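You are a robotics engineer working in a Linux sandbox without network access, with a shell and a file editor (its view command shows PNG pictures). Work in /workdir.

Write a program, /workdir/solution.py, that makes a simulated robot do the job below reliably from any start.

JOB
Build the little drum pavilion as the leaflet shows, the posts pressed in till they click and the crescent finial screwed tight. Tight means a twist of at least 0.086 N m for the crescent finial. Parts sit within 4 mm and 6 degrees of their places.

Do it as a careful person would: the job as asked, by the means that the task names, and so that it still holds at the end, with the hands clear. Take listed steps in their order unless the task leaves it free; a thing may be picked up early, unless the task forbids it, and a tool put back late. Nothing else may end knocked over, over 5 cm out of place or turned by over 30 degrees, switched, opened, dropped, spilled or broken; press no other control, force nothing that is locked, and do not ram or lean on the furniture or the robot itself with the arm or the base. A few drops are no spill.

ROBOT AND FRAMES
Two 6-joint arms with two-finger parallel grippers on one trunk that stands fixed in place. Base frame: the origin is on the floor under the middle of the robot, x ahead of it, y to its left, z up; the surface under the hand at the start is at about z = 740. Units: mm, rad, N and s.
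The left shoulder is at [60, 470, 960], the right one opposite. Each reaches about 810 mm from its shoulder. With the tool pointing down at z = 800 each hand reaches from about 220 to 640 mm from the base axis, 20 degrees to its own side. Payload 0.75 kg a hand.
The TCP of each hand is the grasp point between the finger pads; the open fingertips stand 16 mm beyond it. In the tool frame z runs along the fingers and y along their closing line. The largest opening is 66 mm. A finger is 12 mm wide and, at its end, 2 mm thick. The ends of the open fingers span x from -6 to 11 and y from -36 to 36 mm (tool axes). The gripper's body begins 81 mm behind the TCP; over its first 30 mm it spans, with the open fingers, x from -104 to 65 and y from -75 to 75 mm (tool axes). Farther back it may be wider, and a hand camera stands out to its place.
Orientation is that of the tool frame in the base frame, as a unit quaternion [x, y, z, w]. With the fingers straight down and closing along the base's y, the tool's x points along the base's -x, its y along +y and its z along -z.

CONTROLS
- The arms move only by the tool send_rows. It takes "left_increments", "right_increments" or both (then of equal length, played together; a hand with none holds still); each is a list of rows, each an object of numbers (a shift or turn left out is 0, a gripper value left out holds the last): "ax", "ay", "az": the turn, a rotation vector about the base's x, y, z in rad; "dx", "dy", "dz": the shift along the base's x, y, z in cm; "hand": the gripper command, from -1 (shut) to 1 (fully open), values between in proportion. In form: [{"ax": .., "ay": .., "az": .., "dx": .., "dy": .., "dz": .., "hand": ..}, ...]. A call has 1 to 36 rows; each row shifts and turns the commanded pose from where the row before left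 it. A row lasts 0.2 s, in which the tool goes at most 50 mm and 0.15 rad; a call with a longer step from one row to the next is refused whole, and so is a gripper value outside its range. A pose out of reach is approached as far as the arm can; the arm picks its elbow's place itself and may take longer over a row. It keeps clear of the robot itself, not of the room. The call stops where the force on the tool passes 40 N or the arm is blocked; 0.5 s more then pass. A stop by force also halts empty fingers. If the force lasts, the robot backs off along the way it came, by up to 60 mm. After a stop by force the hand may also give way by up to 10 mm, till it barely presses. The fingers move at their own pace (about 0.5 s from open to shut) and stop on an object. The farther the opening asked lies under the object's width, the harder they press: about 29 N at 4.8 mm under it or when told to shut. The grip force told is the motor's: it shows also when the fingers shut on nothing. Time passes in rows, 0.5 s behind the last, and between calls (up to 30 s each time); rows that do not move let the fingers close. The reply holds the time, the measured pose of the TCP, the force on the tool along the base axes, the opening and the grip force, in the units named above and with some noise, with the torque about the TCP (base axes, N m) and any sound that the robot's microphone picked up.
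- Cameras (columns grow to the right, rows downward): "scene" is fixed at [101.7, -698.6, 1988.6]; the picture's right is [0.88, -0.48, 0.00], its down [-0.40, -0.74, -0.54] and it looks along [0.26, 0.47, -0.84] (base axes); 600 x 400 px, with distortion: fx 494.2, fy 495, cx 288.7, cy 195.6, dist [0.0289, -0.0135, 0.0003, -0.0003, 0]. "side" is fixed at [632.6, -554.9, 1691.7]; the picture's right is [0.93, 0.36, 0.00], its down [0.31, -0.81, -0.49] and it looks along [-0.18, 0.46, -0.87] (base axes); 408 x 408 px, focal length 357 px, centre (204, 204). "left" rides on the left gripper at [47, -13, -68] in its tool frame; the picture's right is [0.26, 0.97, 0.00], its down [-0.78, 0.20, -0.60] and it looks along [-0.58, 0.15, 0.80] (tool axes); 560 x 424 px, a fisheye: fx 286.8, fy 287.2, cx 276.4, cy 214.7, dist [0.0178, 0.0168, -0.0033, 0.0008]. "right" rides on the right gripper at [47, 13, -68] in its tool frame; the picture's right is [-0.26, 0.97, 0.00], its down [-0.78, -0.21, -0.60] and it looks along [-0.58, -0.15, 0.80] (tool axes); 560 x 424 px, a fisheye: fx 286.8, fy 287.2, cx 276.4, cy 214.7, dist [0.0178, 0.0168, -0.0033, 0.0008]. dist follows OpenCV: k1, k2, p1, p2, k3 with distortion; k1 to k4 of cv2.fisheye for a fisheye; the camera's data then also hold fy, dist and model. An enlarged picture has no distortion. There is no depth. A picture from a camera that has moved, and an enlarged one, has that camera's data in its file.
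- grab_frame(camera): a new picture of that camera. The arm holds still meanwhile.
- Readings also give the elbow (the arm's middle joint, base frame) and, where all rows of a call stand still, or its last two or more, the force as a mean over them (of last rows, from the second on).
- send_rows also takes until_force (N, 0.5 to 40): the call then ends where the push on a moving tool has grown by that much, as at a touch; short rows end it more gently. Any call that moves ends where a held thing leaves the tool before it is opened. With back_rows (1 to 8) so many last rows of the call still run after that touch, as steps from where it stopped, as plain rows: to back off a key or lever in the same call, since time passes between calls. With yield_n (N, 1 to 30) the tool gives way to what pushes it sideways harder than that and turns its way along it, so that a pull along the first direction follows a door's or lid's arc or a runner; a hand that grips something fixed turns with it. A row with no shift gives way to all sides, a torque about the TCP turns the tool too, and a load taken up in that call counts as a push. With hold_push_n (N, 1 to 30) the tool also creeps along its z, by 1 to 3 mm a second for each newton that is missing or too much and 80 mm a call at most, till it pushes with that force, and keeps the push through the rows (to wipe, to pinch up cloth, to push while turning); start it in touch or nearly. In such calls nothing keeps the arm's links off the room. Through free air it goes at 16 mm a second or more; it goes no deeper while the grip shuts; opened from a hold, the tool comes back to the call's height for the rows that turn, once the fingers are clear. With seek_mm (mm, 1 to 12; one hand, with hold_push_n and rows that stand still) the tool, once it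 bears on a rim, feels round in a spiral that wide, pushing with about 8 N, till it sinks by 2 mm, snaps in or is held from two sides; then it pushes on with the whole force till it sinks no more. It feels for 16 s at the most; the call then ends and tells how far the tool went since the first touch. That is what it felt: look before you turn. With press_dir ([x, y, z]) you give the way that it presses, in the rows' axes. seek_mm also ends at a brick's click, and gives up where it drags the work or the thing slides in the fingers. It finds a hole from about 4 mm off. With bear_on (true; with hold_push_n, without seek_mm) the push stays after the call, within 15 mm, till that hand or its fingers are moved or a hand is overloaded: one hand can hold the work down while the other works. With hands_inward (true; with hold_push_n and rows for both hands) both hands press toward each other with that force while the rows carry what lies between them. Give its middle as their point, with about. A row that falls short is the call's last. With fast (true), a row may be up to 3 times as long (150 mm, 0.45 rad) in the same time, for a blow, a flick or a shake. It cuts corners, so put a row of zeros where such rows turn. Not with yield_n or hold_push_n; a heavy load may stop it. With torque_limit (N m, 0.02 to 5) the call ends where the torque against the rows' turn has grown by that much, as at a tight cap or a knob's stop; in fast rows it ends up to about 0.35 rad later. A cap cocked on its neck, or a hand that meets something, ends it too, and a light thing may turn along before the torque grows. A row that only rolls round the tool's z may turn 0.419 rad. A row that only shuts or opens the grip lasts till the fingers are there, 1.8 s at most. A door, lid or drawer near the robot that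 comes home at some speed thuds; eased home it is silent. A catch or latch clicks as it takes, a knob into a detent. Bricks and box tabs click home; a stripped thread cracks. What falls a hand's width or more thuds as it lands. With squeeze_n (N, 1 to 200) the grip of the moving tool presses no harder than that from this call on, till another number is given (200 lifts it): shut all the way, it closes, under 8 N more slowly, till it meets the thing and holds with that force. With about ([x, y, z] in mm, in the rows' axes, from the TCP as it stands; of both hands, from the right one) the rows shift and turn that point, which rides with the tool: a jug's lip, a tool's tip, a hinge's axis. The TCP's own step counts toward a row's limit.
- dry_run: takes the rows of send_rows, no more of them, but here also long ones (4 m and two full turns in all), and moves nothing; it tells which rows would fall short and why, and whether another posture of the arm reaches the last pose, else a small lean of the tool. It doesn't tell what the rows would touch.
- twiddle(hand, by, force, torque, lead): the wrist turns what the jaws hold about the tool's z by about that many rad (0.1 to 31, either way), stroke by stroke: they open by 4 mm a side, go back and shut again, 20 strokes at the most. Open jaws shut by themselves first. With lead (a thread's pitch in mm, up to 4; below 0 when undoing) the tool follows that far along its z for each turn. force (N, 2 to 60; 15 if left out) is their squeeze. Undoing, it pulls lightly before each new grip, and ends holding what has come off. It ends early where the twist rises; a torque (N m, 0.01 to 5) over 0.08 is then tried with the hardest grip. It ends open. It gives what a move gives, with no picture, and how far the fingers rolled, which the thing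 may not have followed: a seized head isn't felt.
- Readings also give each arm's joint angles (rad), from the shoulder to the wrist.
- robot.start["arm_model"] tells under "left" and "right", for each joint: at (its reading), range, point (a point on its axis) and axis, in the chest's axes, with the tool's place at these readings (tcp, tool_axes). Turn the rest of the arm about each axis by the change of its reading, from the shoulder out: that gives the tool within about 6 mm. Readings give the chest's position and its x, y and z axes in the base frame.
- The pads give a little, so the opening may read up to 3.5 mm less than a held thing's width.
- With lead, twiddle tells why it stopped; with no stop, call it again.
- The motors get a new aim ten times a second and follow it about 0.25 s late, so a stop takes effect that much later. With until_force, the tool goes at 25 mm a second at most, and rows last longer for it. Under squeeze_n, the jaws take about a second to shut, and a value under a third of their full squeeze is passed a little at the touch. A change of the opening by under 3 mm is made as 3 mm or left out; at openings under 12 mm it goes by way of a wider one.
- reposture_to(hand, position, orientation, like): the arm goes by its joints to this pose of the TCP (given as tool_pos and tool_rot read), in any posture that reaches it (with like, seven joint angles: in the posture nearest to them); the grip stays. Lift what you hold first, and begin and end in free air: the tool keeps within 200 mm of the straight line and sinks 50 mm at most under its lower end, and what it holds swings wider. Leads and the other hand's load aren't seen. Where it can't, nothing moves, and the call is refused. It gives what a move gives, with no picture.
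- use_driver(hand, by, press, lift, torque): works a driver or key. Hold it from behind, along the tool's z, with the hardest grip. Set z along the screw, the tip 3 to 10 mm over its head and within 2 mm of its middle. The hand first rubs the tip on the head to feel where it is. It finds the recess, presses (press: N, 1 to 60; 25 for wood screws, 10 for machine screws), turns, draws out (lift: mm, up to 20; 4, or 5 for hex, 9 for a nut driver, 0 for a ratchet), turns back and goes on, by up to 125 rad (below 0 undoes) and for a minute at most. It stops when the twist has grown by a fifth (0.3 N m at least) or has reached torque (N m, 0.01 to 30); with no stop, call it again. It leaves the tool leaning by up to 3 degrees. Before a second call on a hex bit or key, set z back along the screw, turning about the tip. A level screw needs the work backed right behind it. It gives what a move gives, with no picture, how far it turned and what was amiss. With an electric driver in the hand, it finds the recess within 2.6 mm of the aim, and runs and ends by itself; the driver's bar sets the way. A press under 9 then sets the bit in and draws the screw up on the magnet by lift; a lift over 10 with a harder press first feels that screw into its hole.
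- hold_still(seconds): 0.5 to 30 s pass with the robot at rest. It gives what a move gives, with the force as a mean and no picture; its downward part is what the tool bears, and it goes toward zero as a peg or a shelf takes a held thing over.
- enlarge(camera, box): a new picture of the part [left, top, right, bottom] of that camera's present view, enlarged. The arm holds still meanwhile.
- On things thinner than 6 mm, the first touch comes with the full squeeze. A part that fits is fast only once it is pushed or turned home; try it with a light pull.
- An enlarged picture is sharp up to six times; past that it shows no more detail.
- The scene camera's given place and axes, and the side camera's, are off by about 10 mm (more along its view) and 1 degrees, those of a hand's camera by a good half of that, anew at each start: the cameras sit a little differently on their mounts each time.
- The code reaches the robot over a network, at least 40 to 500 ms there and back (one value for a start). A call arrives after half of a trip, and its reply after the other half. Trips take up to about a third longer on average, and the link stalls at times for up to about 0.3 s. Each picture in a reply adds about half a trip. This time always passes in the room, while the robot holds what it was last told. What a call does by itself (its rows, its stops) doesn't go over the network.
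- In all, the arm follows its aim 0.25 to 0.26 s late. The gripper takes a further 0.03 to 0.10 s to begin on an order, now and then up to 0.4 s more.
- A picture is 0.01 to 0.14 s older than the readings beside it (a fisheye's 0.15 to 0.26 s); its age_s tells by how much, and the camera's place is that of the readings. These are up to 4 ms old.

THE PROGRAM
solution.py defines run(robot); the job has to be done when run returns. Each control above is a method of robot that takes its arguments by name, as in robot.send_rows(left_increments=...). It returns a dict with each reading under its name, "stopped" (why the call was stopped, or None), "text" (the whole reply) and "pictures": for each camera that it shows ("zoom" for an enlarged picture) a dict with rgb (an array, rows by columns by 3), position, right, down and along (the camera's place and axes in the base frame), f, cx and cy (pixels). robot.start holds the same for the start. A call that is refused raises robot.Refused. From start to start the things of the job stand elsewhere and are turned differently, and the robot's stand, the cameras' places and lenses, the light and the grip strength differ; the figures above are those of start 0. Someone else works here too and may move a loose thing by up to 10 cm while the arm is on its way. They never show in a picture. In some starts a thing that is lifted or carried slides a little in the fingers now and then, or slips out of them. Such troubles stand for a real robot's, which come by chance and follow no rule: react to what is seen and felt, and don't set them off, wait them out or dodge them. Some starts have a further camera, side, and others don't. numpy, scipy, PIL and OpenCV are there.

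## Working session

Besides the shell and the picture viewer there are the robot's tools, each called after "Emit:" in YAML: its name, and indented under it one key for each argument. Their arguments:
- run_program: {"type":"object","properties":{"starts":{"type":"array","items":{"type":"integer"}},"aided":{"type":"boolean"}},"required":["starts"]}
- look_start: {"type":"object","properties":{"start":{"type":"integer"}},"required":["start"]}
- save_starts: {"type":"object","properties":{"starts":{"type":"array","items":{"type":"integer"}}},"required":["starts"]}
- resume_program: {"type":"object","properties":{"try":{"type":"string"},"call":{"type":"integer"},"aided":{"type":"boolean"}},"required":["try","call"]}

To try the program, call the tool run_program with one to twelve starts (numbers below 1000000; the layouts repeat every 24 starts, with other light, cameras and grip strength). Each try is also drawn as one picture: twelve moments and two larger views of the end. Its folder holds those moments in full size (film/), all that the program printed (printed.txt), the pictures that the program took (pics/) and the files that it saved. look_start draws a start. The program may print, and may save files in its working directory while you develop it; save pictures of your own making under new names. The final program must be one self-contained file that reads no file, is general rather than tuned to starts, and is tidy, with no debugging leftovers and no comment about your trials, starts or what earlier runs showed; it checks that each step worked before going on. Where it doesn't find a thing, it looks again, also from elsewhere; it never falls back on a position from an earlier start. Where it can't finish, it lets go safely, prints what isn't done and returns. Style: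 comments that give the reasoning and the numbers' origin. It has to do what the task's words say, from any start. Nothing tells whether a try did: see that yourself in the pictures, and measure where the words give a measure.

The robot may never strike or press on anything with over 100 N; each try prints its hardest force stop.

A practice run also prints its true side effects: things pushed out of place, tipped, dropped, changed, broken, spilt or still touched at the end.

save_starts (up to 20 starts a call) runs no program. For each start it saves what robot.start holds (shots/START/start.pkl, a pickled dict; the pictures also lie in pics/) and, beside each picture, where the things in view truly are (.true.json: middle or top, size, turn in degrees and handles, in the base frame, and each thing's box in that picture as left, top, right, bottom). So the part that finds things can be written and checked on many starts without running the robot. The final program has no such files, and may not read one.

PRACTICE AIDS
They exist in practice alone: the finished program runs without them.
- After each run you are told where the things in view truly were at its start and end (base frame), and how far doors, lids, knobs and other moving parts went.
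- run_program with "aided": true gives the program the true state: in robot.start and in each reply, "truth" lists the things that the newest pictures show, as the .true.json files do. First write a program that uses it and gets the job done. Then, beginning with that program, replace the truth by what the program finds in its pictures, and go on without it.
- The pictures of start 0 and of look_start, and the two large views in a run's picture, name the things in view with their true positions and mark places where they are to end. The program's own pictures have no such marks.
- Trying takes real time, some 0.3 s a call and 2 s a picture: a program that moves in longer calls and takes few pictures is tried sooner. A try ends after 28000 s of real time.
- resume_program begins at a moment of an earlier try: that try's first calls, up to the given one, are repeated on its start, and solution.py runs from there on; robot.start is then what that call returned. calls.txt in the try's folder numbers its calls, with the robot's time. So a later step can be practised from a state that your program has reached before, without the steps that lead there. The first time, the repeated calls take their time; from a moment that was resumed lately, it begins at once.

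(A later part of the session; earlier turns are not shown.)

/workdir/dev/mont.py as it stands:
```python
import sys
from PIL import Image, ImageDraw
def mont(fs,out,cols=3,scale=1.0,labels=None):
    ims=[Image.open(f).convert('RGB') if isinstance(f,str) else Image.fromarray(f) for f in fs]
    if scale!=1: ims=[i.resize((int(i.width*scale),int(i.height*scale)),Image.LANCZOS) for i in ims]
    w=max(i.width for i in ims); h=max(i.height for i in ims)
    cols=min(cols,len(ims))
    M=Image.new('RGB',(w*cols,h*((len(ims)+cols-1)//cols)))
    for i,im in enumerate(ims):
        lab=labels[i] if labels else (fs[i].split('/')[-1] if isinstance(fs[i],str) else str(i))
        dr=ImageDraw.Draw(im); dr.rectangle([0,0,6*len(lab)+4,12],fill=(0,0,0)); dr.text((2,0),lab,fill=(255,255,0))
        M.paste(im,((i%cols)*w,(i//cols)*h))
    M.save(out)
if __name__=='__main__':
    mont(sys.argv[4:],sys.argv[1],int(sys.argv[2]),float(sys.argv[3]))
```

```bash
cd /workdir && cat src/c_vision.py src/d_belief.py
```

```text
# ---------------------------------------------------------------------------
# Pictures, and the fitting of a shape's outline to their edges
# ---------------------------------------------------------------------------
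# A tone weighs the logarithms of red, green and blue so that a thing scores higher than its
# surroundings. Only differences across an edge are used: exposure and colour cast cancel.
# The second number is the least difference that counts as an edge; the wood's grain stays under it.
TONES = {
    "dark": ((-0.5, -0.4, -0.1), 0.20),
    "green": ((-1.0, 1.0, 0.0), 0.14),
    "red": ((1.0, -1.2, 0.0), 0.16),
    "gold": ((0.6, 0.3, -1.0), 0.16),
    "pale": ((-0.5, 0.9, 0.1), 0.07),
    "any": (None, 0.07),
}
DIRECTIONS = 16


class Picture:
    def __init__(self, data, camera):
        self.camera, self.rgb = camera, np.ascontiguousarray(data["rgb"])
        self.size = np.array(self.rgb.shape[1::-1])
        self.focal = np.array([data["f"], data.get("fy", data["f"])], float)
        self.centre = np.array([data["cx"], data["cy"]], float) - 0.5  # told from the corner of the first pixel
        self.model, self.dist = data.get("model"), np.array(data.get("dist", np.zeros(5)), float)
        self.told = np.eye(4)
        axes = np.array([data["right"], data["down"], data["along"]]).T
        self.told[:3, :3], self.told[:3, 3] = Rotation.from_matrix(axes).as_matrix(), data["position"]
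        # The 12 grey levels keep the grain of nearly black pixels out of the logarithm.
        self.log = np.log(cv2.GaussianBlur(np.float32(self.rgb), (0, 0), 0.8) + 12)
        self.light = cv2.GaussianBlur(255 * (np.float32(self.rgb) / 255) ** 2.2, (0, 0), 0.8)
        self.tables = {}

    def project(self, points):
        """Pixels of points that are given in the camera's frame."""
        side, depth = points[..., :2], points[..., 2:]
        if self.model == "fisheye":
            radius = norm(side, axis=-1, keepdims=True) + 1e-9
            angle = np.minimum(np.arctan2(radius, depth), 1.6)
            flat = side / radius * angle * np.polyval(np.r_[self.dist[::-1], 1], angle ** 2)
        else:
            flat = side / np.maximum(depth, 1e-3)
            if self.model:  # the tangential terms stay under 0.2 px
                flat = flat * np.polyval([*self.dist[[4, 1, 0]], 1], np.minimum((flat ** 2).sum(-1, keepdims=True), 1))
        return self.centre + self.focal * flat

    def rays(self, pixels):
        """Unit rays in the camera's frame."""
        flat = (np.asarray(pixels, float) - self.centre) / self.focal
        seen = radius = norm(flat, axis=-1, keepdims=True) + 1e-9
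        terms = np.r_[self.dist[::-1], 1] if self.model == "fisheye" else [*self.dist[[4, 1, 0]], 1]
        for _ in range(6):
            radius = seen / np.polyval(terms, radius ** 2)
        angle = radius if self.model == "fisheye" else np.arctan(radius)
        return np.concatenate([flat / seen * np.sin(angle), np.cos(angle)], -1)

    def shows(self, pixels, border=4):
        inside = ((pixels > border) & (pixels < self.size - 1 - border)).all(-1)
        if self.model == "fisheye":  # the lens leaves the corners black
            inside &= norm((pixels - self.centre) / self.focal, axis=-1) < 1.1
        return inside

    def sample(self, image, pixels):
        pixels = pixels.astype(np.float32)
        return cv2.remap(image, pixels[..., 0], pixels[..., 1], cv2.INTER_LINEAR, borderMode=cv2.BORDER_REPLICATE)

    def distances(self, tone):
        """For each outward direction, every pixel's distance to the next edge of that tone."""
        if tone not in self.tables:
            weights, least = TONES[tone]
            # A step of height h, blurred as here, has a slope of about h / 3.2 a pixel; Sobel gives 8 times it.
            dx, dy = (cv2.Sobel(self.log, cv2.CV_32F, a, 1 - a) * (-0.4 / least) for a in (1, 0))
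            if weights is None:
                best = np.argmax(dx ** 2 + dy ** 2, -1)[..., None]
                dx, dy = (np.take_along_axis(d, best, -1)[..., 0] for d in (dx, dy))
            else:
                dx, dy = dx @ np.float32(weights), dy @ np.float32(weights)
            rows, cols = np.nonzero(cv2.Canny(np.int16(dx * 100), np.int16(dy * 100), 80, 130, L2gradient=True))
            angle = np.arctan2(dy[rows, cols], dx[rows, cols])
            tables = []
            for k in range(DIRECTIONS // (2 if weights is None else 1)):
                along = np.cos(angle - k * 2 * np.pi / DIRECTIONS)
                alike = (np.abs(along) if weights is None else along) > np.cos(24 * DEG)
                free = np.ones(dx.shape, np.uint8)
                free[rows[alike], cols[alike]] = 0
                tables.append(cv2.distanceTransform(free, cv2.DIST_L2, 3))
            self.tables[tone] = np.array(tables)
        return self.tables[tone]


class Outline:
    """Points on a shape's visible outline in one picture, for its pose in the camera's frame."""

    def __init__(self, picture, shape, pose, screens=(), count=260, border=4):
        eye = inv(pose)[:3, 3]
        pieces = [piece for piece in shape.solids + shape.rims if piece.tone]
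        edges = [piece.outline(eye) for piece in pieces]
        owner = np.repeat(np.arange(len(pieces)), [len(e) for e in edges])
        edges = np.vstack(edges)
        along = edges[:, 1] - edges[:, 0]
        # About one point for each pixel at first; they are thinned out once the hidden ones are gone.
        length = np.cumsum(norm(unit(edges[:, 1] - eye) - unit(edges[:, 0] - eye), axis=1)) * picture.focal[0]
        marks = np.arange(0, length[-1], max(1.5, length[-1] / 3000))
        index = np.searchsorted(length, marks)
        share = (length[index] - marks) / (np.diff(length, prepend=0)[index] + 1e-9)
        points, along, owner = edges[index, 1] - share[:, None] * along[index], along[index], owner[index]
        keep = np.nonzero(picture.shows(picture.project(apply(pose, points)), border))[0]
        keep = keep[::len(keep) // (2 * count) + 1]
        tones = np.array([piece.tone for piece in pieces])
        for solid in shape.solids:
            entry = solid.entry(eye, points[keep], -0.05)
            hidden = entry < 0.999
            if solid.tone:  # an outline before a piece of the same stuff hardly shows
                alike = np.array([isinstance(p, Solid) and p is not solid and p.tone == solid.tone for p in pieces])
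                hidden |= alike[owner[keep]] & np.isfinite(solid.entry(eye, points[keep], 0.1))
            keep = keep[~hidden]
        for screen, place, margin in screens:
            local = inv(place) @ pose
            for solid in screen.solids + [rim.patch for rim in screen.rims if rim.tone == "dark"]:
                entry = solid.entry(apply(local, eye), apply(local, points[keep]), margin)
                keep = keep[np.where(tones[owner[keep]] == solid.tone, np.isinf(entry), entry > 0.999)]
        keep = keep[::len(keep) // count + 1]
        self.points, owner = points[keep], owner[keep]
        self.tones = tones[owner]
        outward = unit(np.cross(along[keep], self.points - eye))
        middles = np.array([piece.middle for piece in pieces])[owner]
        outward *= np.sign(((self.points - middles) * outward).sum(1))[:, None]
        self.pixels = picture.project(apply(pose, self.points))
        tangent = unit(picture.project(apply(pose, self.points + 0.05 * unit(along[keep]))) - self.pixels)
        self.normals = tangent[:, ::-1] * (1, -1)
        beyond = picture.project(apply(pose, self.points + 0.05 * outward)) - self.pixels
        self.normals *= np.sign((self.normals * beyond).sum(1))[:, None]
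        self.scale = picture.focal[0] / norm(self.points - eye, axis=1)  # pixels for each mm
        self.picture, self.pose = picture, pose

    def slopes(self):
        """How the pixels move with a nudge of the pose: points x 2 x 6."""
        steps = np.diag([1e-4] * 3 + [1e-2] * 3)
        moved = [self.picture.project(apply(self.pose @ nudge(step), self.points)) for step in steps]
        return np.stack([(pixels - self.pixels) / step.sum() for pixels, step in zip(moved, steps)], -1)

    def misses(self, pixels):
        """Distances to the next fitting edge, for many trial outlines at once."""
        width, height = self.picture.size
        cols, rows = np.rint(pixels[..., 0]).astype(int), np.rint(pixels[..., 1]).astype(int)
        spots = rows.clip(0, height - 1) * width + cols.clip(0, width - 1)
        heading = np.rint(np.arctan2(self.normals[:, 1], self.normals[:, 0]) * DIRECTIONS / (2 * np.pi)).astype(int)
        result = np.empty(spots.shape, np.float32)
        for tone in set(self.tones):
            tables, mine = self.picture.distances(tone), self.tones == tone
            result[..., mine] = tables.ravel()[spots[..., mine] + heading[mine] % len(tables) * width * height]
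        return result

    def offsets(self, reach):
        """How far outward of each point the best edge lies, finer than a pixel (nan: there is none)."""
        steps = np.arange(-reach - 3, reach + 4)
        line = self.pixels[:, None] + steps[:, None] * self.normals[:, None]
        beside = (self.normals[:, ::-1] * (1, -1))[:, None]
        log, light = (sum(self.picture.sample(image, line + k * beside) for k in (-1, 0, 1)) / 3
                      for image in (self.picture.log, self.picture.light))
        drop = log[:, :-4] - log[:, 4:]
        strength = np.empty(drop.shape[:2])
        for tone in set(self.tones):
            (weights, least), mine = TONES[tone], self.tones == tone
            strength[mine] = (np.abs(drop[mine]).max(-1) if weights is None else drop[mine] @ weights) / least
        # A lens blurs light, not grey levels: placed by the latter, an edge would lie 0.3 px to the dark side.
        slope = norm(light[:, 1:-3] - light[:, 3:-1], axis=-1)
        before, here, after = slope[:, :-2], slope[:, 1:-1], slope[:, 2:]
        peak = (here >= before) & (here > after) & (strength[:, 1:-1] > 0.8)
        place = steps[3:-3] + 0.5 * (after - before) / np.maximum(2 * here - before - after, 1e-6)
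        merit = np.where(peak, np.minimum(strength[:, 1:-1], 4) / (1 + (2 * steps[3:-3] / reach) ** 2), 0)
        best = merit.argmax(1)
        each = np.arange(len(best))
        return np.where(merit[each, best] > 0, place[each, best], np.nan)


def search(outline, covariance):
    """The nudge, within the covariance, that lays the outline on most edges: a shrinking random search."""
    slopes = outline.slopes() @ np.linalg.cholesky(covariance + 1e-12 * np.eye(6))
    _, sizes, axes = np.linalg.svd(slopes.reshape(-1, 6), full_matrices=False)
    sizes = sizes / np.sqrt(len(slopes))  # pixels for one standard deviation along each axis
    if sizes[0] < 1.2:
        return np.zeros(6)
    slopes = (slopes @ axes.T).reshape(-1, 6).astype(np.float32)
    dice = np.random.default_rng(0)
    trials = dice.normal(size=(2500, 6)) * np.where(sizes > sizes[0] / 4, 1.25, 0.6)
    reach = max(sizes[0] / 2, 3)
    while True:
        pixels = outline.pixels.astype(np.float32) + (np.float32(trials) @ slopes.T).reshape(len(trials), -1, 2)
        cost = np.minimum(outline.misses(pixels) / reach, 1).mean(1) + 0.005 * (trials ** 2).sum(1)
        best = trials[np.argsort(cost)[:40]]
        if reach < 2.5:
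            return np.linalg.cholesky(covariance + 1e-12 * np.eye(6)) @ axes.T @ best[0]
        reach *= 0.7
        scatter = np.minimum(0.4 * reach / (sizes + 1e-9), 0.6) * dice.uniform(0.3, 1.3, (600, 1))
        trials = np.vstack([best, best[(40 * dice.random(600) ** 2).astype(int)] + dice.normal(size=(600, 6)) * scatter])


def scan(picture, eye, shape, rest, turn, middle, reach):
    """Slides a resting shape over the table around middle, and turns it. Gives (cost, pose) where edges fit it."""
    step, tile = shape.coarseness, 100  # within a tile the shape looks much the same
    side = np.arange(step / 2, tile, step) - tile / 2
    shifts = np.array([(x, y, 0) for x in side for y in side], np.float32)
    count = int(np.ceil(2 * reach / tile))
    tiles, found = (np.arange(count) - (count - 1) / 2) * tile, []
    for x, y, yaw in product(middle[0] + tiles, middle[1] + tiles, np.arange(0, turn + 1e-6, 2 * step / shape.radius)):
        pose = at(x, y, 0, yaw) @ rest
        outline = Outline(picture, shape, inv(eye) @ pose, count=70, border=-200)
        if len(outline.points) < 15:
            continue
        pixels = picture.project(np.float32(apply(outline.pose, outline.points) + (shifts @ eye[:3, :3])[:, None]))
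        misses = np.minimum(outline.misses(pixels) / (2 * step * outline.scale), 1)
        costs = np.where(picture.shows(pixels), misses, 0.8).mean(1)
        for _ in range(2):  # two of a kind may lie side by side
            best = costs.argmin()
            found.append((costs[best], at(*shifts[best]) @ pose))
            costs[norm(shifts - shifts[best], axis=1) < 4 * step] = 1
    return found


class Fit:
    """A shape's pose in a camera's frame, fitted from a guess and the guess's covariance.

    support is the share of the outline that lies on edges, weakest that of its worst tone. weight and pull
    tell what the picture alone says of a nudge d of the fitted pose: its cost is d.weight.d / 2 - pull.d.
    """

    def __init__(self, picture, shape, guess, covariance, screens=()):
        self.pose, self.count, self.support, self.weakest, self.surprise = guess, 0, 0.0, 0.0, 0.0
        self.outline = Outline(picture, shape, guess, screens, count=150)
        if len(self.outline.points) < 15:
            return
        self.pose = guess @ nudge(search(self.outline, covariance))
        prior = inv(covariance + 1e-12 * np.eye(6))
        for reach in (5, 3, 2):
            self.outline = outline = Outline(picture, shape, self.pose, screens)
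            offsets = outline.offsets(reach) if len(outline.points) else np.zeros(0)
            found = np.isfinite(offsets)
            if found.sum() < 12:
                return
            slopes = np.einsum("ni,nij->nj", outline.normals, outline.slopes())[found]
            # An edge is good to half a pixel and the shapes to 0.12 mm; neighbours err alike,
            # so a whole outline counts as about 30 separate measurements.
            error = np.hypot(0.5, 0.12 * outline.scale[found])
            offsets, step, moved = offsets[found], np.zeros(6), six(inv(guess) @ self.pose)
            for slack in (reach, reach / 2, 1, 1):
                rest = offsets - slopes @ step
                trust = min(1, 30 / len(found)) / error ** 2 / (1 + (rest / (1.5 * slack * error)) ** 2) ** 2
                self.weight = (slopes.T * trust) @ slopes
                step = np.linalg.solve(self.weight + prior, (slopes.T * trust) @ offsets - prior @ moved)
            rest = offsets - slopes @ step
            self.pose, self.pull = self.pose @ nudge(step), (slopes.T * trust) @ rest
        found[found] = np.abs(rest) < 2.2 * error
        groups = [found[outline.tones == tone] for tone in set(outline.tones)]
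        self.count, self.support = found.sum(), found.mean()
        self.weakest = min(group.mean() for group in groups + [found] if len(group) >= 12)
        moved = six(inv(guess) @ self.pose)
        self.surprise = np.sqrt(moved @ prior @ moved)
# ---------------------------------------------------------------------------
# One Kalman filter for all that is uncertain: the arms' errors, the cameras' mounts, the parts' poses
# ---------------------------------------------------------------------------
def adjoint(pose):
    """Takes a nudge in the pose's own frame to the frame that the pose is given in."""
    turn = pose[:3, :3]
    return np.block([[turn, np.zeros((3, 3))], [np.cross(np.eye(3), pose[:3, 3]) @ turn, turn]])


class Unknown:
    """A pose, or six joint angles, with six rows in the filter's covariance."""

    def __init__(self, value, rows):
        self.value, self.rows = value, rows

    def shift(self, step):
        self.value = self.value + step if self.value.ndim == 1 else self.value @ nudge(step)


class Place:
    """A pose in the room, and how it moves with each unknown that it hangs on."""

    def __init__(self, pose=np.eye(4), slopes=()):
        self.pose, self.slopes = pose, tuple(slopes)

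    def then(self, unknown):
        pose = self.pose @ unknown.value
        return Place(pose, self.slopes + ((unknown, adjoint(pose)),))

    def moved(self, pose):
        return Place(self.pose @ pose, self.slopes)


class Belief:
    def __init__(self):
        self.unknowns, self.covariance = [], np.zeros((0, 0))

    def add(self, value, covariance):
        size = len(self.covariance)
        self.unknowns.append(Unknown(value, slice(size, size + 6)))
        self.covariance = np.pad(self.covariance, (0, 6))
        self.loosen(self.unknowns[-1], covariance)
        return self.unknowns[-1]

    def loosen(self, unknown, covariance):
        self.covariance[unknown.rows, unknown.rows] += covariance

    def reset(self, unknown, value, covariance):
        unknown.value = value
        self.covariance[unknown.rows] = self.covariance[:, unknown.rows] = 0
        self.loosen(unknown, covariance)

    def relation(self, a, b):
        """Place b's pose in place a, and the nudge of it that each number in the filter makes."""
        slopes = np.zeros((6, len(self.covariance)))
        for place, sign in ((a, -1), (b, 1)):
            for unknown, slope in place.slopes:
                slopes[:, unknown.rows] += sign * slope
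        return inv(a.pose) @ b.pose, adjoint(inv(b.pose)) @ slopes

    def expect(self, a, b):
        pose, slopes = self.relation(a, b)
        return pose, slopes @ self.covariance @ slopes.T

    def rehang(self, unknown, carrier, place):
        """From now on the unknown stands for the place's pose in the carrier."""
        change = np.eye(len(self.covariance))
        unknown.value, change[unknown.rows] = self.relation(carrier, place)
        self.covariance = change @ self.covariance @ change.T

    def learn(self, a, b, pose, weight, pull=np.zeros(6)):
        """Takes in that place b() was measured at this pose in place a(); weight and pull as in Fit."""
        total = np.zeros(len(self.covariance))
        for _ in range(3):  # at first the errors are degrees, too large for one linear step
            now, slopes = self.relation(a(), b())
            shared = self.covariance @ slopes.T
            gain = shared @ inv(np.eye(6) + weight @ slopes @ shared)
            step = gain @ (pull - weight @ (six(inv(pose) @ now) - slopes @ total)) - total
            total += step
            for unknown in self.unknowns:
                unknown.shift(step[unknown.rows])
        self.covariance -= gain @ weight @ shared.T
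        self.covariance = (self.covariance + self.covariance.T) / 2
```

```bash
cd /workdir && ls runs/028_start0 | grep -v '^v0\|^v1' | head -50; grep -n 'STEP\|>>>' runs/028_start0/out.txt | cut -c1-150
```

```text
calls.txt
ck_0.pkl
ck_1210.pkl
ck_179.pkl
ck_267.pkl
ck_32.pkl
ck_321.pkl
ck_351.pkl
ck_393.pkl
ck_512.pkl
ck_545.pkl
ck_577.pkl
ck_613.pkl
ck_649.pkl
ck_67.pkl
ck_705.pkl
ck_738.pkl
ck_771.pkl
ck_935.pkl
ck_95.pkl
ck_967.pkl
film
film.png
out.txt
pics
printed.txt
rec.pkl
solution.py
1:STEP find the parts 0 t0
31:STEP keep the drum from rolling 32 t47
80:STEP set the base in reach 67 t120
121:STEP put in a cradle 95 t176
127:>>> put in a cradle: the cradle isn't where it was
217:STEP put in a cradle 179 t363
223:>>> put in a cradle: the cradle isn't where it was
324:STEP put in a drum 267 t553
330:>>> put in a drum: the drum isn't where it was
423:STEP put in a plaque 321 t640
477:STEP put in a beater 351 t690
559:STEP put in a beater 393 t756
618:>>> put in a beater: the beater sits askew
670:>>> put in a beater: the beater sits askew
722:>>> put in a beater: the beater sits askew
776:STEP put in a post 512 t946
835:STEP put in a post 545 t1005
892:STEP put in a post 577 t1076
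960:STEP put in a post 613 t1146
1028:STEP put in a beam 649 t1232
1034:>>> put in a beam: the beam isn't where it was
1113:STEP put in a beam 705 t1321
1174:STEP put in a roof 738 t1370
1235:STEP put in a dome 771 t1424
1358:>>> put in a dome: the dome doesn't go in
1443:>>> put in a dome: the dome doesn't go in
1557:>>> put in a dome: the dome doesn't go in
1591:STEP put in a finial 935 t1693
1650:STEP screw the finial tight 967 t1758
1948:>>> the finial is tight: 0.24 N m
1951:STEP check all parts 1210 t2196
1960:>>> plaque True False [ 0.2 -1.0  1.8  1.7  0.5 -4.1]
1967:>>> beater True True [ 0.1 -0.0 -0.7 -0.3  0.6  0.0]
1974:>>> beater True False [-7.0  5.3  0.4 -1.0 -0.3  0.7]
1983:>>> roof True True [ 0.3  0.0 -1.6 -1.0 -0.1 -0.0]
```

```bash
cd /workdir && sed -n '1,150p' runs/028_start0/out.txt | grep -v '    err' | cut -c1-210
```

```text
STEP find the parts 0 t0
#1 t1 l anchor/wake 0 p [334.8 112.3 988.0] F [ 3.2 -3.9  1.5] M [0.09, 0.11, -0.01] o 65.9 0.1  
#2 t4 l go/park 11 p [ 350.1  300.4 1071.6] F [ 4.6 -4.2  2.1] M [-0.05, -0.13, 0.04] o 65.9 0.2  
#3 t5 l anchor/wake 0 p [ 350.0  300.5 1071.6] F [ 1.5 -0.7  0.2] M [-0.06, -0.08, -0.02] o 65.9 0.0  
#6 t7 r anchor/wake 0 p [ 311.4 -166.5 1065.9] F [ 0.5  1.3 -1.0] M [0.01, 0.04, 0.01] o 65.9 0.1  
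#7 t10 r go/park 9 p [ 352.0 -299.6 1071.5] F [4.9 3.4 3.0] M [0.01, 0.03, -0.02] o 65.9 0.1  
#8 t11 r anchor/wake 0 p [ 351.9 -299.7 1071.5] F [0.8 1.0 0.1] M [0.04, 0.03, 0.0] o 65.9 0.1  
#11 t15 l go/overview 11 p [ 278.8  129.6 1142.2] F [-3.8  5.8 -4.8] M [-0.12, 0.0, -0.03] o 65.9 0.1  
  seek v13 l base found 2s 0.90/0.82 0.78/0.66 0.89/0.79 0.55/0.55 0.48/0.37 0.30/0.15 0.36/0.30 0.40/0.33 0.96/0.92/1.1* [  0.0  -0.0 166.8 433.0 -85.1 766.0] true[420 -99 753] y165 T0 err[13.0 13.9  0.0]
#14 t21 l go/overview 11 p [ 326.5   12.0 1006.3] F [-4.5  7.6 -1.9] M [0.11, 0.01, -0.01] o 65.9 0.1  
  v15 l base ok 0.95/191/0.8 d [-0.2 -0.1 -0.1  2.8  3.3  1.2] true[420 -99 753] y165 T0 err[10.2  7.2  0.0]
#16 t26 l go/overview 16 p [ 299.3  317.9 1174.5] F [ 3.5 -2.6  2.5] M [-0.1, -0.11, -0.03] o 65.9 0.1  
  seek v18 l tray with the racks found 9s 0.99/0.92 0.47/0.08 0.99/0.98 0.48/0.00 0.43/0.33 0.25/0.05 0.32/0.00 0.99/0.92 0.97/0.93/3.3* [  0.0   0.0 -79.5 513.4 203.4 748.0] 
  seek v20 l drum found 3s 0.94/0.94 0.41/0.36 0.39/0.21 0.94/0.93 0.46/0.45 0.52/0.47 0.94/0.92 0.95/0.94 0.33/0.26/2.7* 0.70/0.61/1.1* [  1.0   0.8  18.3 425.1 447.6 769.0] true[419 442 767] y17 T103 err[6.1 
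#21 t43 r go/overview 10 p [ 344.4 -129.5 1029.7] F [-4.0 -6.0 -1.7] M [-0.1, 0.15, -0.01] o 65.9 0.0  
  v22 r base ok 0.86/182/1.8 d [ 2.2  1.7  4.6  1.3 16.9  0.4] true[420 -99 753] y165 T0 err[12.1  5.4 -0.0]
#23 t47 r go/overview 12 p [ 302.7 -301.4 1175.6] F [4.7 4.0 3.7] M [0.16, -0.13, 0.02] o 65.9 0.0  
  seek v27 r roof found 2s 0.85/0.37 0.51/0.15 0.83/0.38 0.39/0.39 0.34/0.09 0.83/0.38 0.37/0.26 0.15/0.05 0.83/0.42/1.1* 0.81/0.26/3.2* 0.78/0.74/3.5* [  -1.4    0.3   90.8  585.5 -373.8  743.1] true[ 567 -380
  seek v28 r beam found 2s 0.85/0.07 0.59/0.53 0.90/0.47 1.00/1.00 1.00/1.00 0.71/0.71 0.74/0.74 0.34/0.34 0.89/0.89/2.2* [   0.4   -0.3  165.8  393.5 -143.0  743.8] true[ 404 -380  754] y-90 T0 err[-10.4 237.0
  seek v29 r beam found 2s 0.86/0.11 0.59/0.53 0.00/0.00 0.00/0.00 0.52/0.52 0.00/0.00 0.00/0.00 0.78/0.00 0.72/0.68/1.1* [  -1.5    0.4   91.0  365.9 -376.1  746.4] true[ 352 -380  754] y-90 T0 err[13.8  4.1 -
  seek v30 r dome LOST 0s 0.76/0.74 0.67/0.15/1.0*  
  seek v31 r finial found 1s 0.68/0.68 0.50/0.50 0.35/0.35 0.31/0.31 0.27/0.27 0.38/0.38 0.32/0.32 0.45/0.45 0.86/0.86/1.7* [   0.5   -0.2  116.6  462.8 -384.6  749.5] true[ 452 -392  765] y115 T0 err[10.8  7.3
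  seek v32 r tray found 2s 0.96/0.96 0.84/0.84 0.60/0.60 0.60/0.60 0.62/0.62 0.54/0.54 0.62/0.62 0.42/0.42 0.96/0.96/1.5* [  -0.0   -0.0   91.3  496.6 -373.6  748.0] 
STEP keep the drum from rolling 32 t47
#33 t62 l go/park 9 p [ 341.6  302.5 1070.2] F [-0.7 -0.6  2.9] M [0.09, 0.12, 0.0] o 65.9 0.0  
#34 t64 r go/park 9 p [ 343.4 -308.1 1070.0] F [-0.1  0.2  3.3] M [-0.17, 0.14, 0.03] o 65.9 0.1  
#35 t67 r go/overview 7 p [ 309.5 -271.2 1104.8] F [ 1.1  0.4 -3.6] M [0.05, -0.16, 0.01] o 65.9 0.0  
  seek v37 r dome LOST 0s 0.91/0.89 0.73/0.21/0.9*  
#38 t70 l go/overview 9 p [ 305.1  323.6 1171.5] F [ 1.2 -0.2 -3.9] M [-0.1, -0.12, 0.01] o 65.9 0.1  
  seek v39 l dome LOST 0s   
#40 t74 l go/overview 11 p [ 275.7  135.7 1138.1] F [-3.2  4.6 -3.7] M [0.05, 0.12, 0.01] o 65.9 0.1  
  seek v41 l dome LOST 0s 0.16/0.16 0.19/0.19  
#42 t77 r go/overview 7 p [ 303.1 -301.4 1173.3] F [-1.2 -0.5 -4.7] M [0.04, -0.21, -0.01] o 65.9 0.0  
  seek v44 r dome LOST 0s 0.65/0.65 0.57/0.00/0.6*  
#45 t82 r go/overview 12 p [ 352.6 -338.3 1108.4] F [0.8 1.2 3.3] M [-0.04, 0.19, 0.0] o 65.9 0.2  
  seek v47 r dome found 0s 0.90/0.88 0.24/0.21 0.97/0.97/1.4* [ -19.8   -0.9   -2.0  437.7 -244.0  744.0] true[ 429 -242  758] y-168 T19 err[ 8.5  2.5 -1.3]
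#48 t85 l anchor/grasp 0 p [ 276.2  135.0 1139.1] F [ 1.5 -3.7  2.8] M [-0.01, 0.06, -0.02] o 65.9 0.2  
#49 t90 l go/grasp 18 p [411.4 442.0 873.4] F [ 1.8 -0.2  1.9] M [0.05, 0.13, 0.0] o 65.9 0.1  
  v50 l drum ok 0.73/117/0.8 0.85/137/1.4 d [-5.3 -0.1 -0.0  1.3 -0.3  0.0] true[419 442 767] y17 T103 err[5.0 2.6 2.0]
#51 t92 l move/grasp 6 p [416.9 446.4 820.2] F [0.8 0.2 2.7] M [0.04, 0.15, -0.04] o 65.9 0.0  
  v52 l drum ok 0.72/118/0.8 0.75/124/1.0 d [-1.1 -0.0  0.0 -0.0 -0.8  0.3] true[419 442 767] y17 T103 err[5.8 2.2 2.1]
#53 t95 l move/grasp 4 p [418.6 445.1 797.6] F [ 0.6 -0.4  2.0] M [0.02, 0.12, -0.1] o 65.9 0.0  
  v54 l drum ok 0.75/125/0.6 0.77/127/1.2 d [ 0.0 -0.2  0.0 -0.1 -0.1  0.4] true[419 442 767] y17 T103 err[6.3 2.1 2.1]
#55 t97 l move/grasp 4 p [419.8 445.6 776.1] F [-3.9  0.3  2.6] M [0.02, 0.12, -0.06] o 65.9 0.0  
  v56 l drum ok 0.79/128/0.5 0.78/129/0.4 d [ 0.2  0.0  0.1  0.2  0.2 -0.5] true[419 442 767] y17 T103 err[5.8 2.0 2.2]
#57 t99 l move/grasp 3 p [420.0 445.1 775.8] F [-4.4  0.7  1.1] M [-0.02, -0.09, 0.04] o 65.9 0.0  
  v58 l drum ok 0.77/127/0.3 0.77/127/0.4 d [ 0.1  0.0 -0.0  0.2  0.1 -0.3] true[419 442 767] y17 T103 err[5.6 1.9 2.2]
#59 t101 l set_opening/grasp 1 p [420.7 443.7 775.5] F [-5.3 -0.7  3.5] M [-0.04, -0.16, 0.0] o 52.2 28.6  
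#60 t104 l move/pick 8 p [418.9 443.3 798.7] F [ 1.4  0.2 -5.0] M [-0.02, -0.22, 0.05] o 52.2 29.3  
  v61 l drum ok 0.70/115/1.0 0.74/121/0.8 d [-0.1 -0.0 -0.3  0.3 -1.2 -0.4] true[417 441 791] y17 T104 err[6.4 1.6 1.2]
#62 t111 l go/chock_drum 23 p [400.6 240.2 849.2] F [-5.5  2.9  0.1] M [-0.1, -0.1, 0.04] o 52.2 28.6  
  v63 l tray with the racks ok 0.78/139/0.7 0.77/140/0.5 d [-0.0 -0.1  0.1 -0.3 -1.7  0.7] 
#64 t114 l go/set_down 7 p [399.4 239.9 807.7] F [ 1.0 -1.3  1.5] M [0.07, 0.12, -0.01] o 52.2 29.0  
#65 t117 l set_down/chock_drum 10 p [398.8 240.1 783.5] F [-1.9  1.5  6.7] M [0.22, 0.11, -0.04] o 52.2 28.7  
#66 t118 l set_opening/let_go 1 p [398.8 240.3 782.0] F [-0.2 -0.1  3.2] M [0.06, 0.13, 0.0] o 65.9 0.0  
#67 t120 l move/let_go 9 p [398.7 245.6 825.0] F [ 0.9  0.2 -4.8] M [-0.12, -0.1, 0.02] o 65.9 0.0  
STEP set the base in reach 67 t120
#68 t125 l go/park 12 p [ 342.5  302.6 1069.2] F [ 0.4 -0.6 -2.3] M [0.0, -0.02, 0.01] o 65.9 0.0  
#69 t132 r go/drag_base 29 p [426.0 -91.3 819.9] F [-6.8 -6.9  0.2] M [0.06, 0.0, 0.01] o 41.0 0.0  
  v70 r base ok 0.94/150/0.9 d [ 0.2 -0.3  0.2  0.2  3.0 -1.8] true[420 -99 753] y165 T0 err[9.4 4.5 0.0]
#71 t135 r move/drag_base 7 p [421.4 -96.3 794.0] F [-0.4  0.1  2.4] M [-0.16, 0.11, -0.03] o 41.0 0.1  
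  v72 r base ok 0.95/132/0.6 d [ 0.0 -0.2  0.0 -0.1 -0.6 -0.1] true[420 -99 753] y165 T0 err[9.2 4.6 0.0]
#73 t136 r move/drag_base 2 p [421.1 -96.8 791.7] F [-0.4  0.4  1.5] M [-0.18, 0.12, -0.06] o 41.0 0.1  
  v74 r base ok 0.94/129/0.3 d [-0.1 -0.1  0.0  0.1 -0.0 -0.2] true[420 -99 753] y165 T0 err[9.1 4.6 0.0]
#75 t139 r move/drag_base 5 p [ 422.8 -100.7  777.8] F [0.1 1.6 2.6] M [-0.08, 0.14, -0.03] o 41.0 0.0  
#76 t140 r set_opening/drag_base 1 p [ 422.0 -100.6  777.4] F [5.9 6.8 8.5] M [-0.05, 0.28, -0.14] o 34.6 28.7  
#77 t147 r drag_base/set_base 31 p [424.2   6.7 775.9] F [ -5.6 -18.7   4.2] M [0.17, -0.1, -0.07] o 35.5 29.1  
#78 t148 r anchor/relax 0 p [424.1   6.7 775.7] F [2.3 4.3 0.8] M [-0.15, -0.02, -0.11] o 35.2 28.9  
#79 t149 r set_opening/drag_base 1 p [424.7   7.5 777.3] F [ 5.1  7.8 -0.2] M [-0.12, 0.11, -0.05] o 41.3 0.0  
#80 t152 r move/drag_base 9 p [416.0   9.0 820.7] F [ 6.5  9.8 -2.3] M [-0.16, 0.12, -0.01] o 41.3 0.1  
  v81 r base ok 0.85/123/0.9 0.84/122/0.7 d [ 0.0 -0.2 -3.2  0.5  0.2  0.2] true[421   7 753] y-98 T0 err[9.4 4.4 0.0]
#82 t157 r go/park 17 p [ 342.2 -307.3 1068.2] F [5.4 3.1 2.0] M [0.04, -0.05, -0.01] o 65.9 0.0  
#83 t161 l go/drag_base 17 p [417.5  18.6 816.0] F [-6.4  8.6  1.1] M [0.05, 0.09, 0.04] o 41.0 0.0  
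  v84 l base ok 0.90/160/0.8 d [-0.1  0.0  0.0  1.9 -0.6  0.4] true[421   7 753] y-98 T0 err[9.5 4.1 0.0]
#85 t164 l move/drag_base 6 p [422.1  13.5 792.6] F [-5.6  8.2  2.1] M [0.06, 0.12, -0.01] o 41.0 0.0  
  v86 l base ok 0.96/162/0.5 d [-0.0  0.1  0.0  0.2  0.0 -0.2] true[421   7 753] y-98 T0 err[9.5 4.1 0.0]
#87 t166 l move/drag_base 2 p [422.8  13.1 790.3] F [-1.1  2.3  0.9] M [0.04, 0.12, 0.02] o 41.0 0.0  
  v88 l base ok 0.96/158/0.5 d [-0.0  0.2  0.0 -0.4 -0.1  0.0] true[421   7 753] y-98 T0 err[9.5 4.1 0.0]
#89 t168 l move/drag_base 4 p [424.7  14.3 774.3] F [-6.1  8.0  2.0] M [0.07, 0.14, 0.06] o 41.0 0.0  
#90 t169 l set_opening/drag_base 1 p [424.9  14.3 774.2] F [-4.8  5.3  4.9] M [0.26, 0.16, 0.07] o 34.6 28.8  
#91 t171 l drag_base/set_base 7 p [399.9  37.0 774.3] F [ 0.4 -1.0  0.9] M [-0.41, -0.1, -0.68] o 34.6 28.9  
#92 t172 l anchor/relax 0 p [399.9  37.0 774.2] F [ 2.0 -2.8  0.2] M [0.12, 0.0, 0.0] o 34.6 29.1  
#93 t173 l set_opening/drag_base 1 p [400.0  37.1 774.3] F [-0.8  1.9 -1.6] M [-0.13, 0.0, -0.05] o 40.6 0.0  
#94 t176 l move/drag_base 9 p [392.2  39.1 815.3] F [ 3.7 -4.6 -2.5] M [-0.06, -0.11, -0.03] o 40.6 0.1  
  v95 l base ok 0.92/163/0.4 d [ 0.1 -0.0 -0.7  0.2  0.6 -0.2] true[397  29 753] y-96 T0 err[ 8.4  3.7 -0.0]
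STEP put in a cradle 95 t176
#96 t178 l anchor/grasp 0 p [392.1  38.4 816.1] F [ 2.7 -3.4 -0.6] M [0.07, 0.04, 0.03] o 40.6 0.1  
#97 t182 l go/grasp 12 p [502.1 225.1 895.9] F [ 6.6 -3.3 -1.0] M [-0.15, -0.09, -0.02] o 23.7 0.0  
  v98 l cradle NO 0.15/17/3.4 0.13/20/3.0 d [ 0.0  0.0 -0.0  0.0  0.0  0.0] true[511 282 783] y-96 T0 err[ 13.4 -53.4  -0.2]
  v99 l cradle NO 0.12/14/3.0 0.00/0/0.0 d [ 0.0  0.0 -0.0  0.0  0.0  0.0] true[511 282 783] y-96 T0 err[ 13.4 -53.4  -0.2]
>>> put in a cradle: the cradle isn't where it was
#100 t186 l go/park 11 p [ 343.2  298.6 1068.3] F [ 5.1 -3.5  2.1] M [-0.04, -0.11, 0.01] o 65.6 0.1  
#101 t188 r go/park 6 p [ 340.5 -308.6 1068.6] F [ 0.7  1.1 -1.3] M [0.02, 0.05, 0.01] o 65.9 0.0  
#102 t190 l go/overview 8 p [ 380.6  224.5 1108.4] F [-5.7  5.2 -3.6] M [-0.15, -0.09, -0.03] o 65.6 0.1  
  seek v106 l tray with the racks LOST 6s 0.91/0.47 0.53/0.04 0.90/0.47 0.37/0.11 0.44/0.08 0.38/0.00 0.55/0.04 0.29/0.00 0.90/0.33/1.2* 0.91/0.40/2.8* 0.53/0.00/3.6*  
  seek v107 l cradle found 2s 0.88/0.88 0.96/0.96 0.63/0.63 0.53/0.53 0.65/0.65 0.87/0.87 0.49/0.49 0.57/0.57 0.81/0.81/1.4* [ -0.4  -2.5  84.2 526.7 351.5 742.6] true[518 342 783] y-96 T0 err[ 7.5  8.8 -5.7]
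#108 t202 l go/overview 6 p [ 394.5  242.2 1109.3] F [ 2.9 -2.6  2.4] M [-0.11, -0.04, -0.02] o 65.6 0.1  
  seek v112 l tray with the racks LOST 6s 0.90/0.14 0.55/0.04 0.46/0.13 0.90/0.14 0.32/0.09 0.35/0.03 0.36/0.15 0.24/0.08 0.92/0.33/2.9* 0.92/0.40/1.4* 0.47/0.14/1.0*  
#113 t212 l go/overview 9 p [ 303.0  321.1 1173.1] F [ 4.6 -2.1  4.6] M [-0.05, 0.02, -0.05] o 65.6 0.0  
  seek v117 l tray with the racks LOST 8s 0.92/0.47 0.58/0.11 0.92/0.47 0.31/0.06 0.48/0.08 0.36/0.00 0.91/0.41 0.42/0.18 0.90/0.31/0.9* 0.89/0.24/2.4* 0.88/0.24/4.0*  
#118 t225 l go/overview 11 p [ 278.2  133.9 1139.3] F [-1.6  4.8 -3.0] M [0.1, 0.16, 0.08] o 65.6 0.1  
  seek v120 l tray with the racks LOST 8s 0.50/0.00 0.27/0.07 0.20/0.03 0.24/0.06 0.34/0.00 0.26/0.00 0.21/0.04 0.20/0.10 0.46/0.17/3.9*  
#121 t236 r go/overview 9 p [ 305.8 -303.5 1173.3] F [ 0.3 -1.0 -3.2] M [0.13, -0.08, -0.01] o 65.9 0.1  
  seek v125 r tray with the racks LOST 9s 0.44/0.02 0.46/0.04 0.45/0.02 0.40/0.00 0.16/0.00 0.31/0.04 0.08/0.00 0.16/0.04 0.40/0.04/1.1* 0.38/0.00/1.4* 0.38/0.02/0.8*  
#126 t250 l go/overview 13 p [ 364.7  135.9 1094.5] F [-5.2  6.5 -4.4] M [-0.12, -0.06, -0.04] o 65.6 0.1  
  seek v130 l tray with the racks LOST 6s 0.81/0.24 0.83/0.25 0.45/0.07 0.46/0.07 0.25/0.05 0.28/0.15 0.45/0.07 0.55/0.30 0.81/0.21/2.8* 0.83/0.21/0.9* 0.52/0.36/1.4*  
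```

View /workdir/runs/028_start0/film.png

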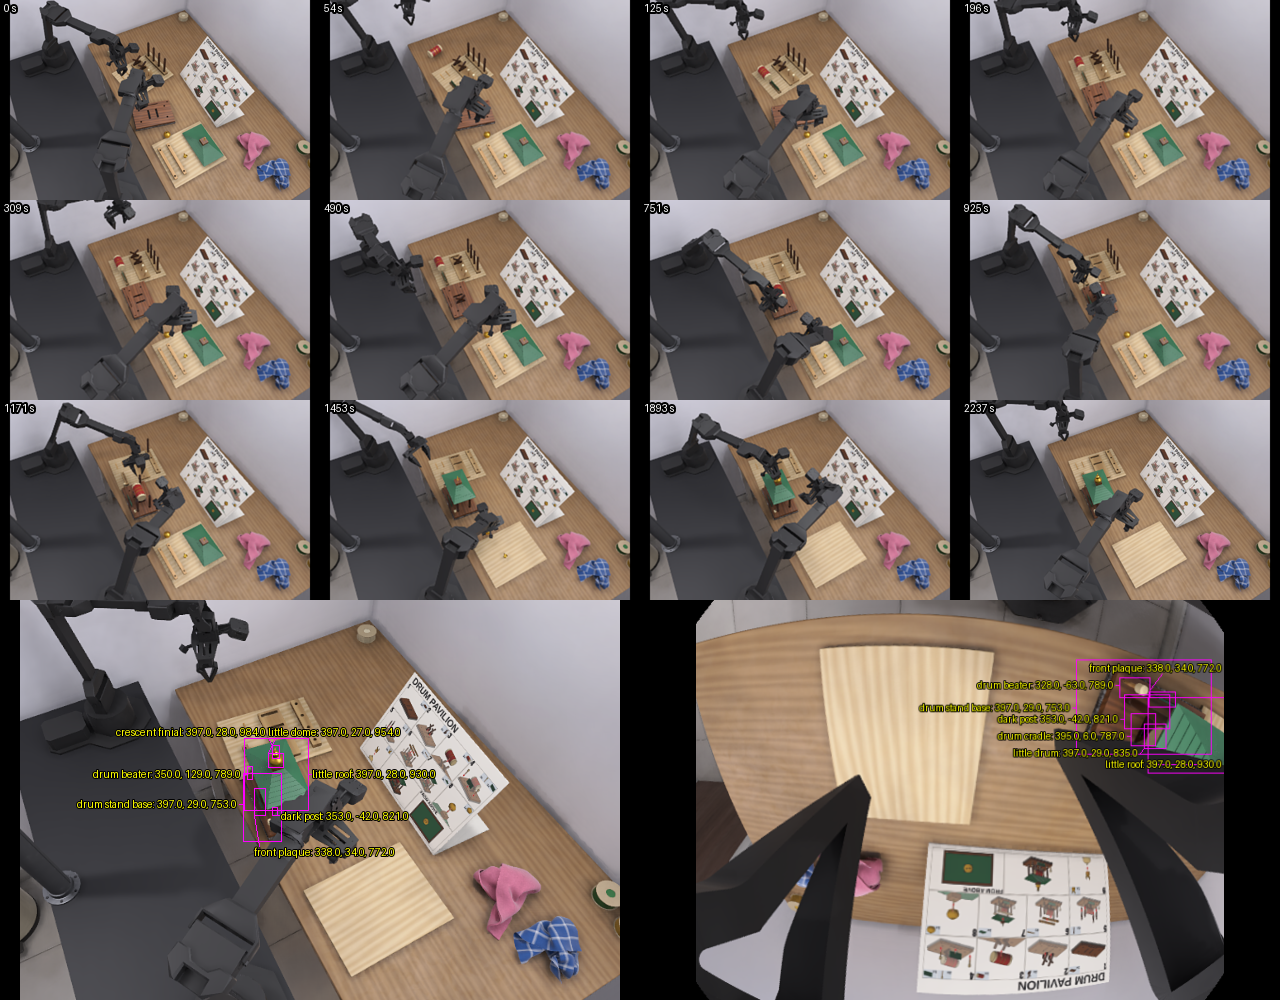

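```bash
cd /workdir && cat v.sh; ./v.sh 028_start0 3 0.8 17 18 24 28 30 47; python3 summ.py | cut -c1-220 | head -24
```

```text
#!/bin/bash
# v.sh run cols scale n...
cd /workdir; r=$(ls -d runs/$1 runs/$1_* 2>/dev/null| head -1); c=$2; s=$3; shift 3
python3 dev/mont.py tmp/a.png $c $s $(for n in "$@"; do printf "$r/v%04d.jpg " $n; done)
0 side base (420,-99,753 y165) dL 673 dR 516 plq (414,120,768 y-80) drum (419,442,767 y17 T103) 
      roof (567,-380,794 y-90) dome (429,-242,758 y-168 T19) fin (452,-392,765 y115) beams (352,-380,754 y-90) (404,-380,754 y-90)
1 side base (527,86,753 y8) dL 604 dR 726 plq (469,339,768 y-90) drum (428,468,774 y-106) 
      roof (619,-303,794 y-89) dome (554,-81,761 y-95) fin (528,-201,765 y166) beams (428,-195,754 y-91) (480,-196,754 y-91)
2 side base (443,46,753 y-11) dL 571 dR 642 plq (359,243,768 y-94) drum (371,362,774 y-94) 
      roof (562,-260,794 y-94) dome (455,-202,761 y-94) fin (448,-302,765 y86) beams (353,-217,754 y-107) (399,-249,754 y-94)
3 side base (409,27,753 y94) dL 563 dR 607 plq (407,234,768 y-87) drum (373,405,774 y148) 
      roof (565,-276,794 y-90) dome (455,-226,761 y-90) fin (452,-313,765 y-142) beams (337,-198,754 y-110) (402,-276,754 y-90)
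4 side base (444,25,753 y24) dL 587 dR 626 plq (357,231,768 y-87) drum (401,391,775 y96 T23) 
      roof (509,-360,794 y86) dome (410,-185,761 y-129) fin (411,-344,765 y-140) beams (297,-328,754 y-94) (352,-277,754 y-93)
5 side base (392,-109,753 y71) dL 667 dR 490 plq (376,144,768 y-88) drum (376,264,774 y-88) 
      roof (567,-380,794 y-90) dome (457,-330,761 y-90) fin (445,-412,765 y-89) beams (331,-393,754 y-64) (404,-380,754 y-90)
6 side base (484,83,753 y16) dL 574 dR 696 plq (416,321,768 y-82) drum (404,441,774 y-82) 
      roof (561,-193,794 y-92) dome (462,-85,761 y-69) fin (456,-226,765 y-4) beams (359,-184,754 y81) (398,-188,754 y-92)
7 side base (539,-31,753 y19) dL 693 dR 649 plq (432,191,768 y-90) drum (453,368,775 y-155 T1) 
      roof (617,-330,794 y-90) dome (430,-196,759 y110 T26) fin (508,-316,765 y-173) beams (402,-330,754 y-90) (454,-330,754 y-90)
8 side base (390,-5,753 y-18) dL 578 dR 570 plq (351,239,768 y-89) drum (316,403,774 y23) 
      roof (518,-273,794 y-89) dome (418,-236,761 y6) fin (404,-297,765 y45) beams (303,-277,754 y-89) (355,-276,754 y-89)
9 side base (488,-42,753 y-91) dL 667 dR 605 plq (420,189,768 y-87) drum (419,309,774 y-87) 
      roof (567,-331,794 y-88) dome (449,-220,761 y-47) fin (458,-348,765 y-13) beams (355,-251,754 y94) (404,-335,754 y-88)
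10 side base (471,-38,753 y155) dL 653 dR 596 plq (369,195,768 y-94) drum (367,369,774 y12) 
      roof (555,-335,794 y-93) dome (367,-192,759 y11 T24) fin (436,-307,765 y-164) beams (340,-325,754 y-93) (392,-327,754 y-93)
11 side base (445,-46,753 y146) dL 643 dR 572 plq (345,185,768 y-89) drum (330,368,774 y-140) 
      roof (504,-335,794 y-88) dome (393,-289,761 y-88) fin (393,-330,765 y1) beams (286,-317,754 y100) (342,-341,754 y-88)
```

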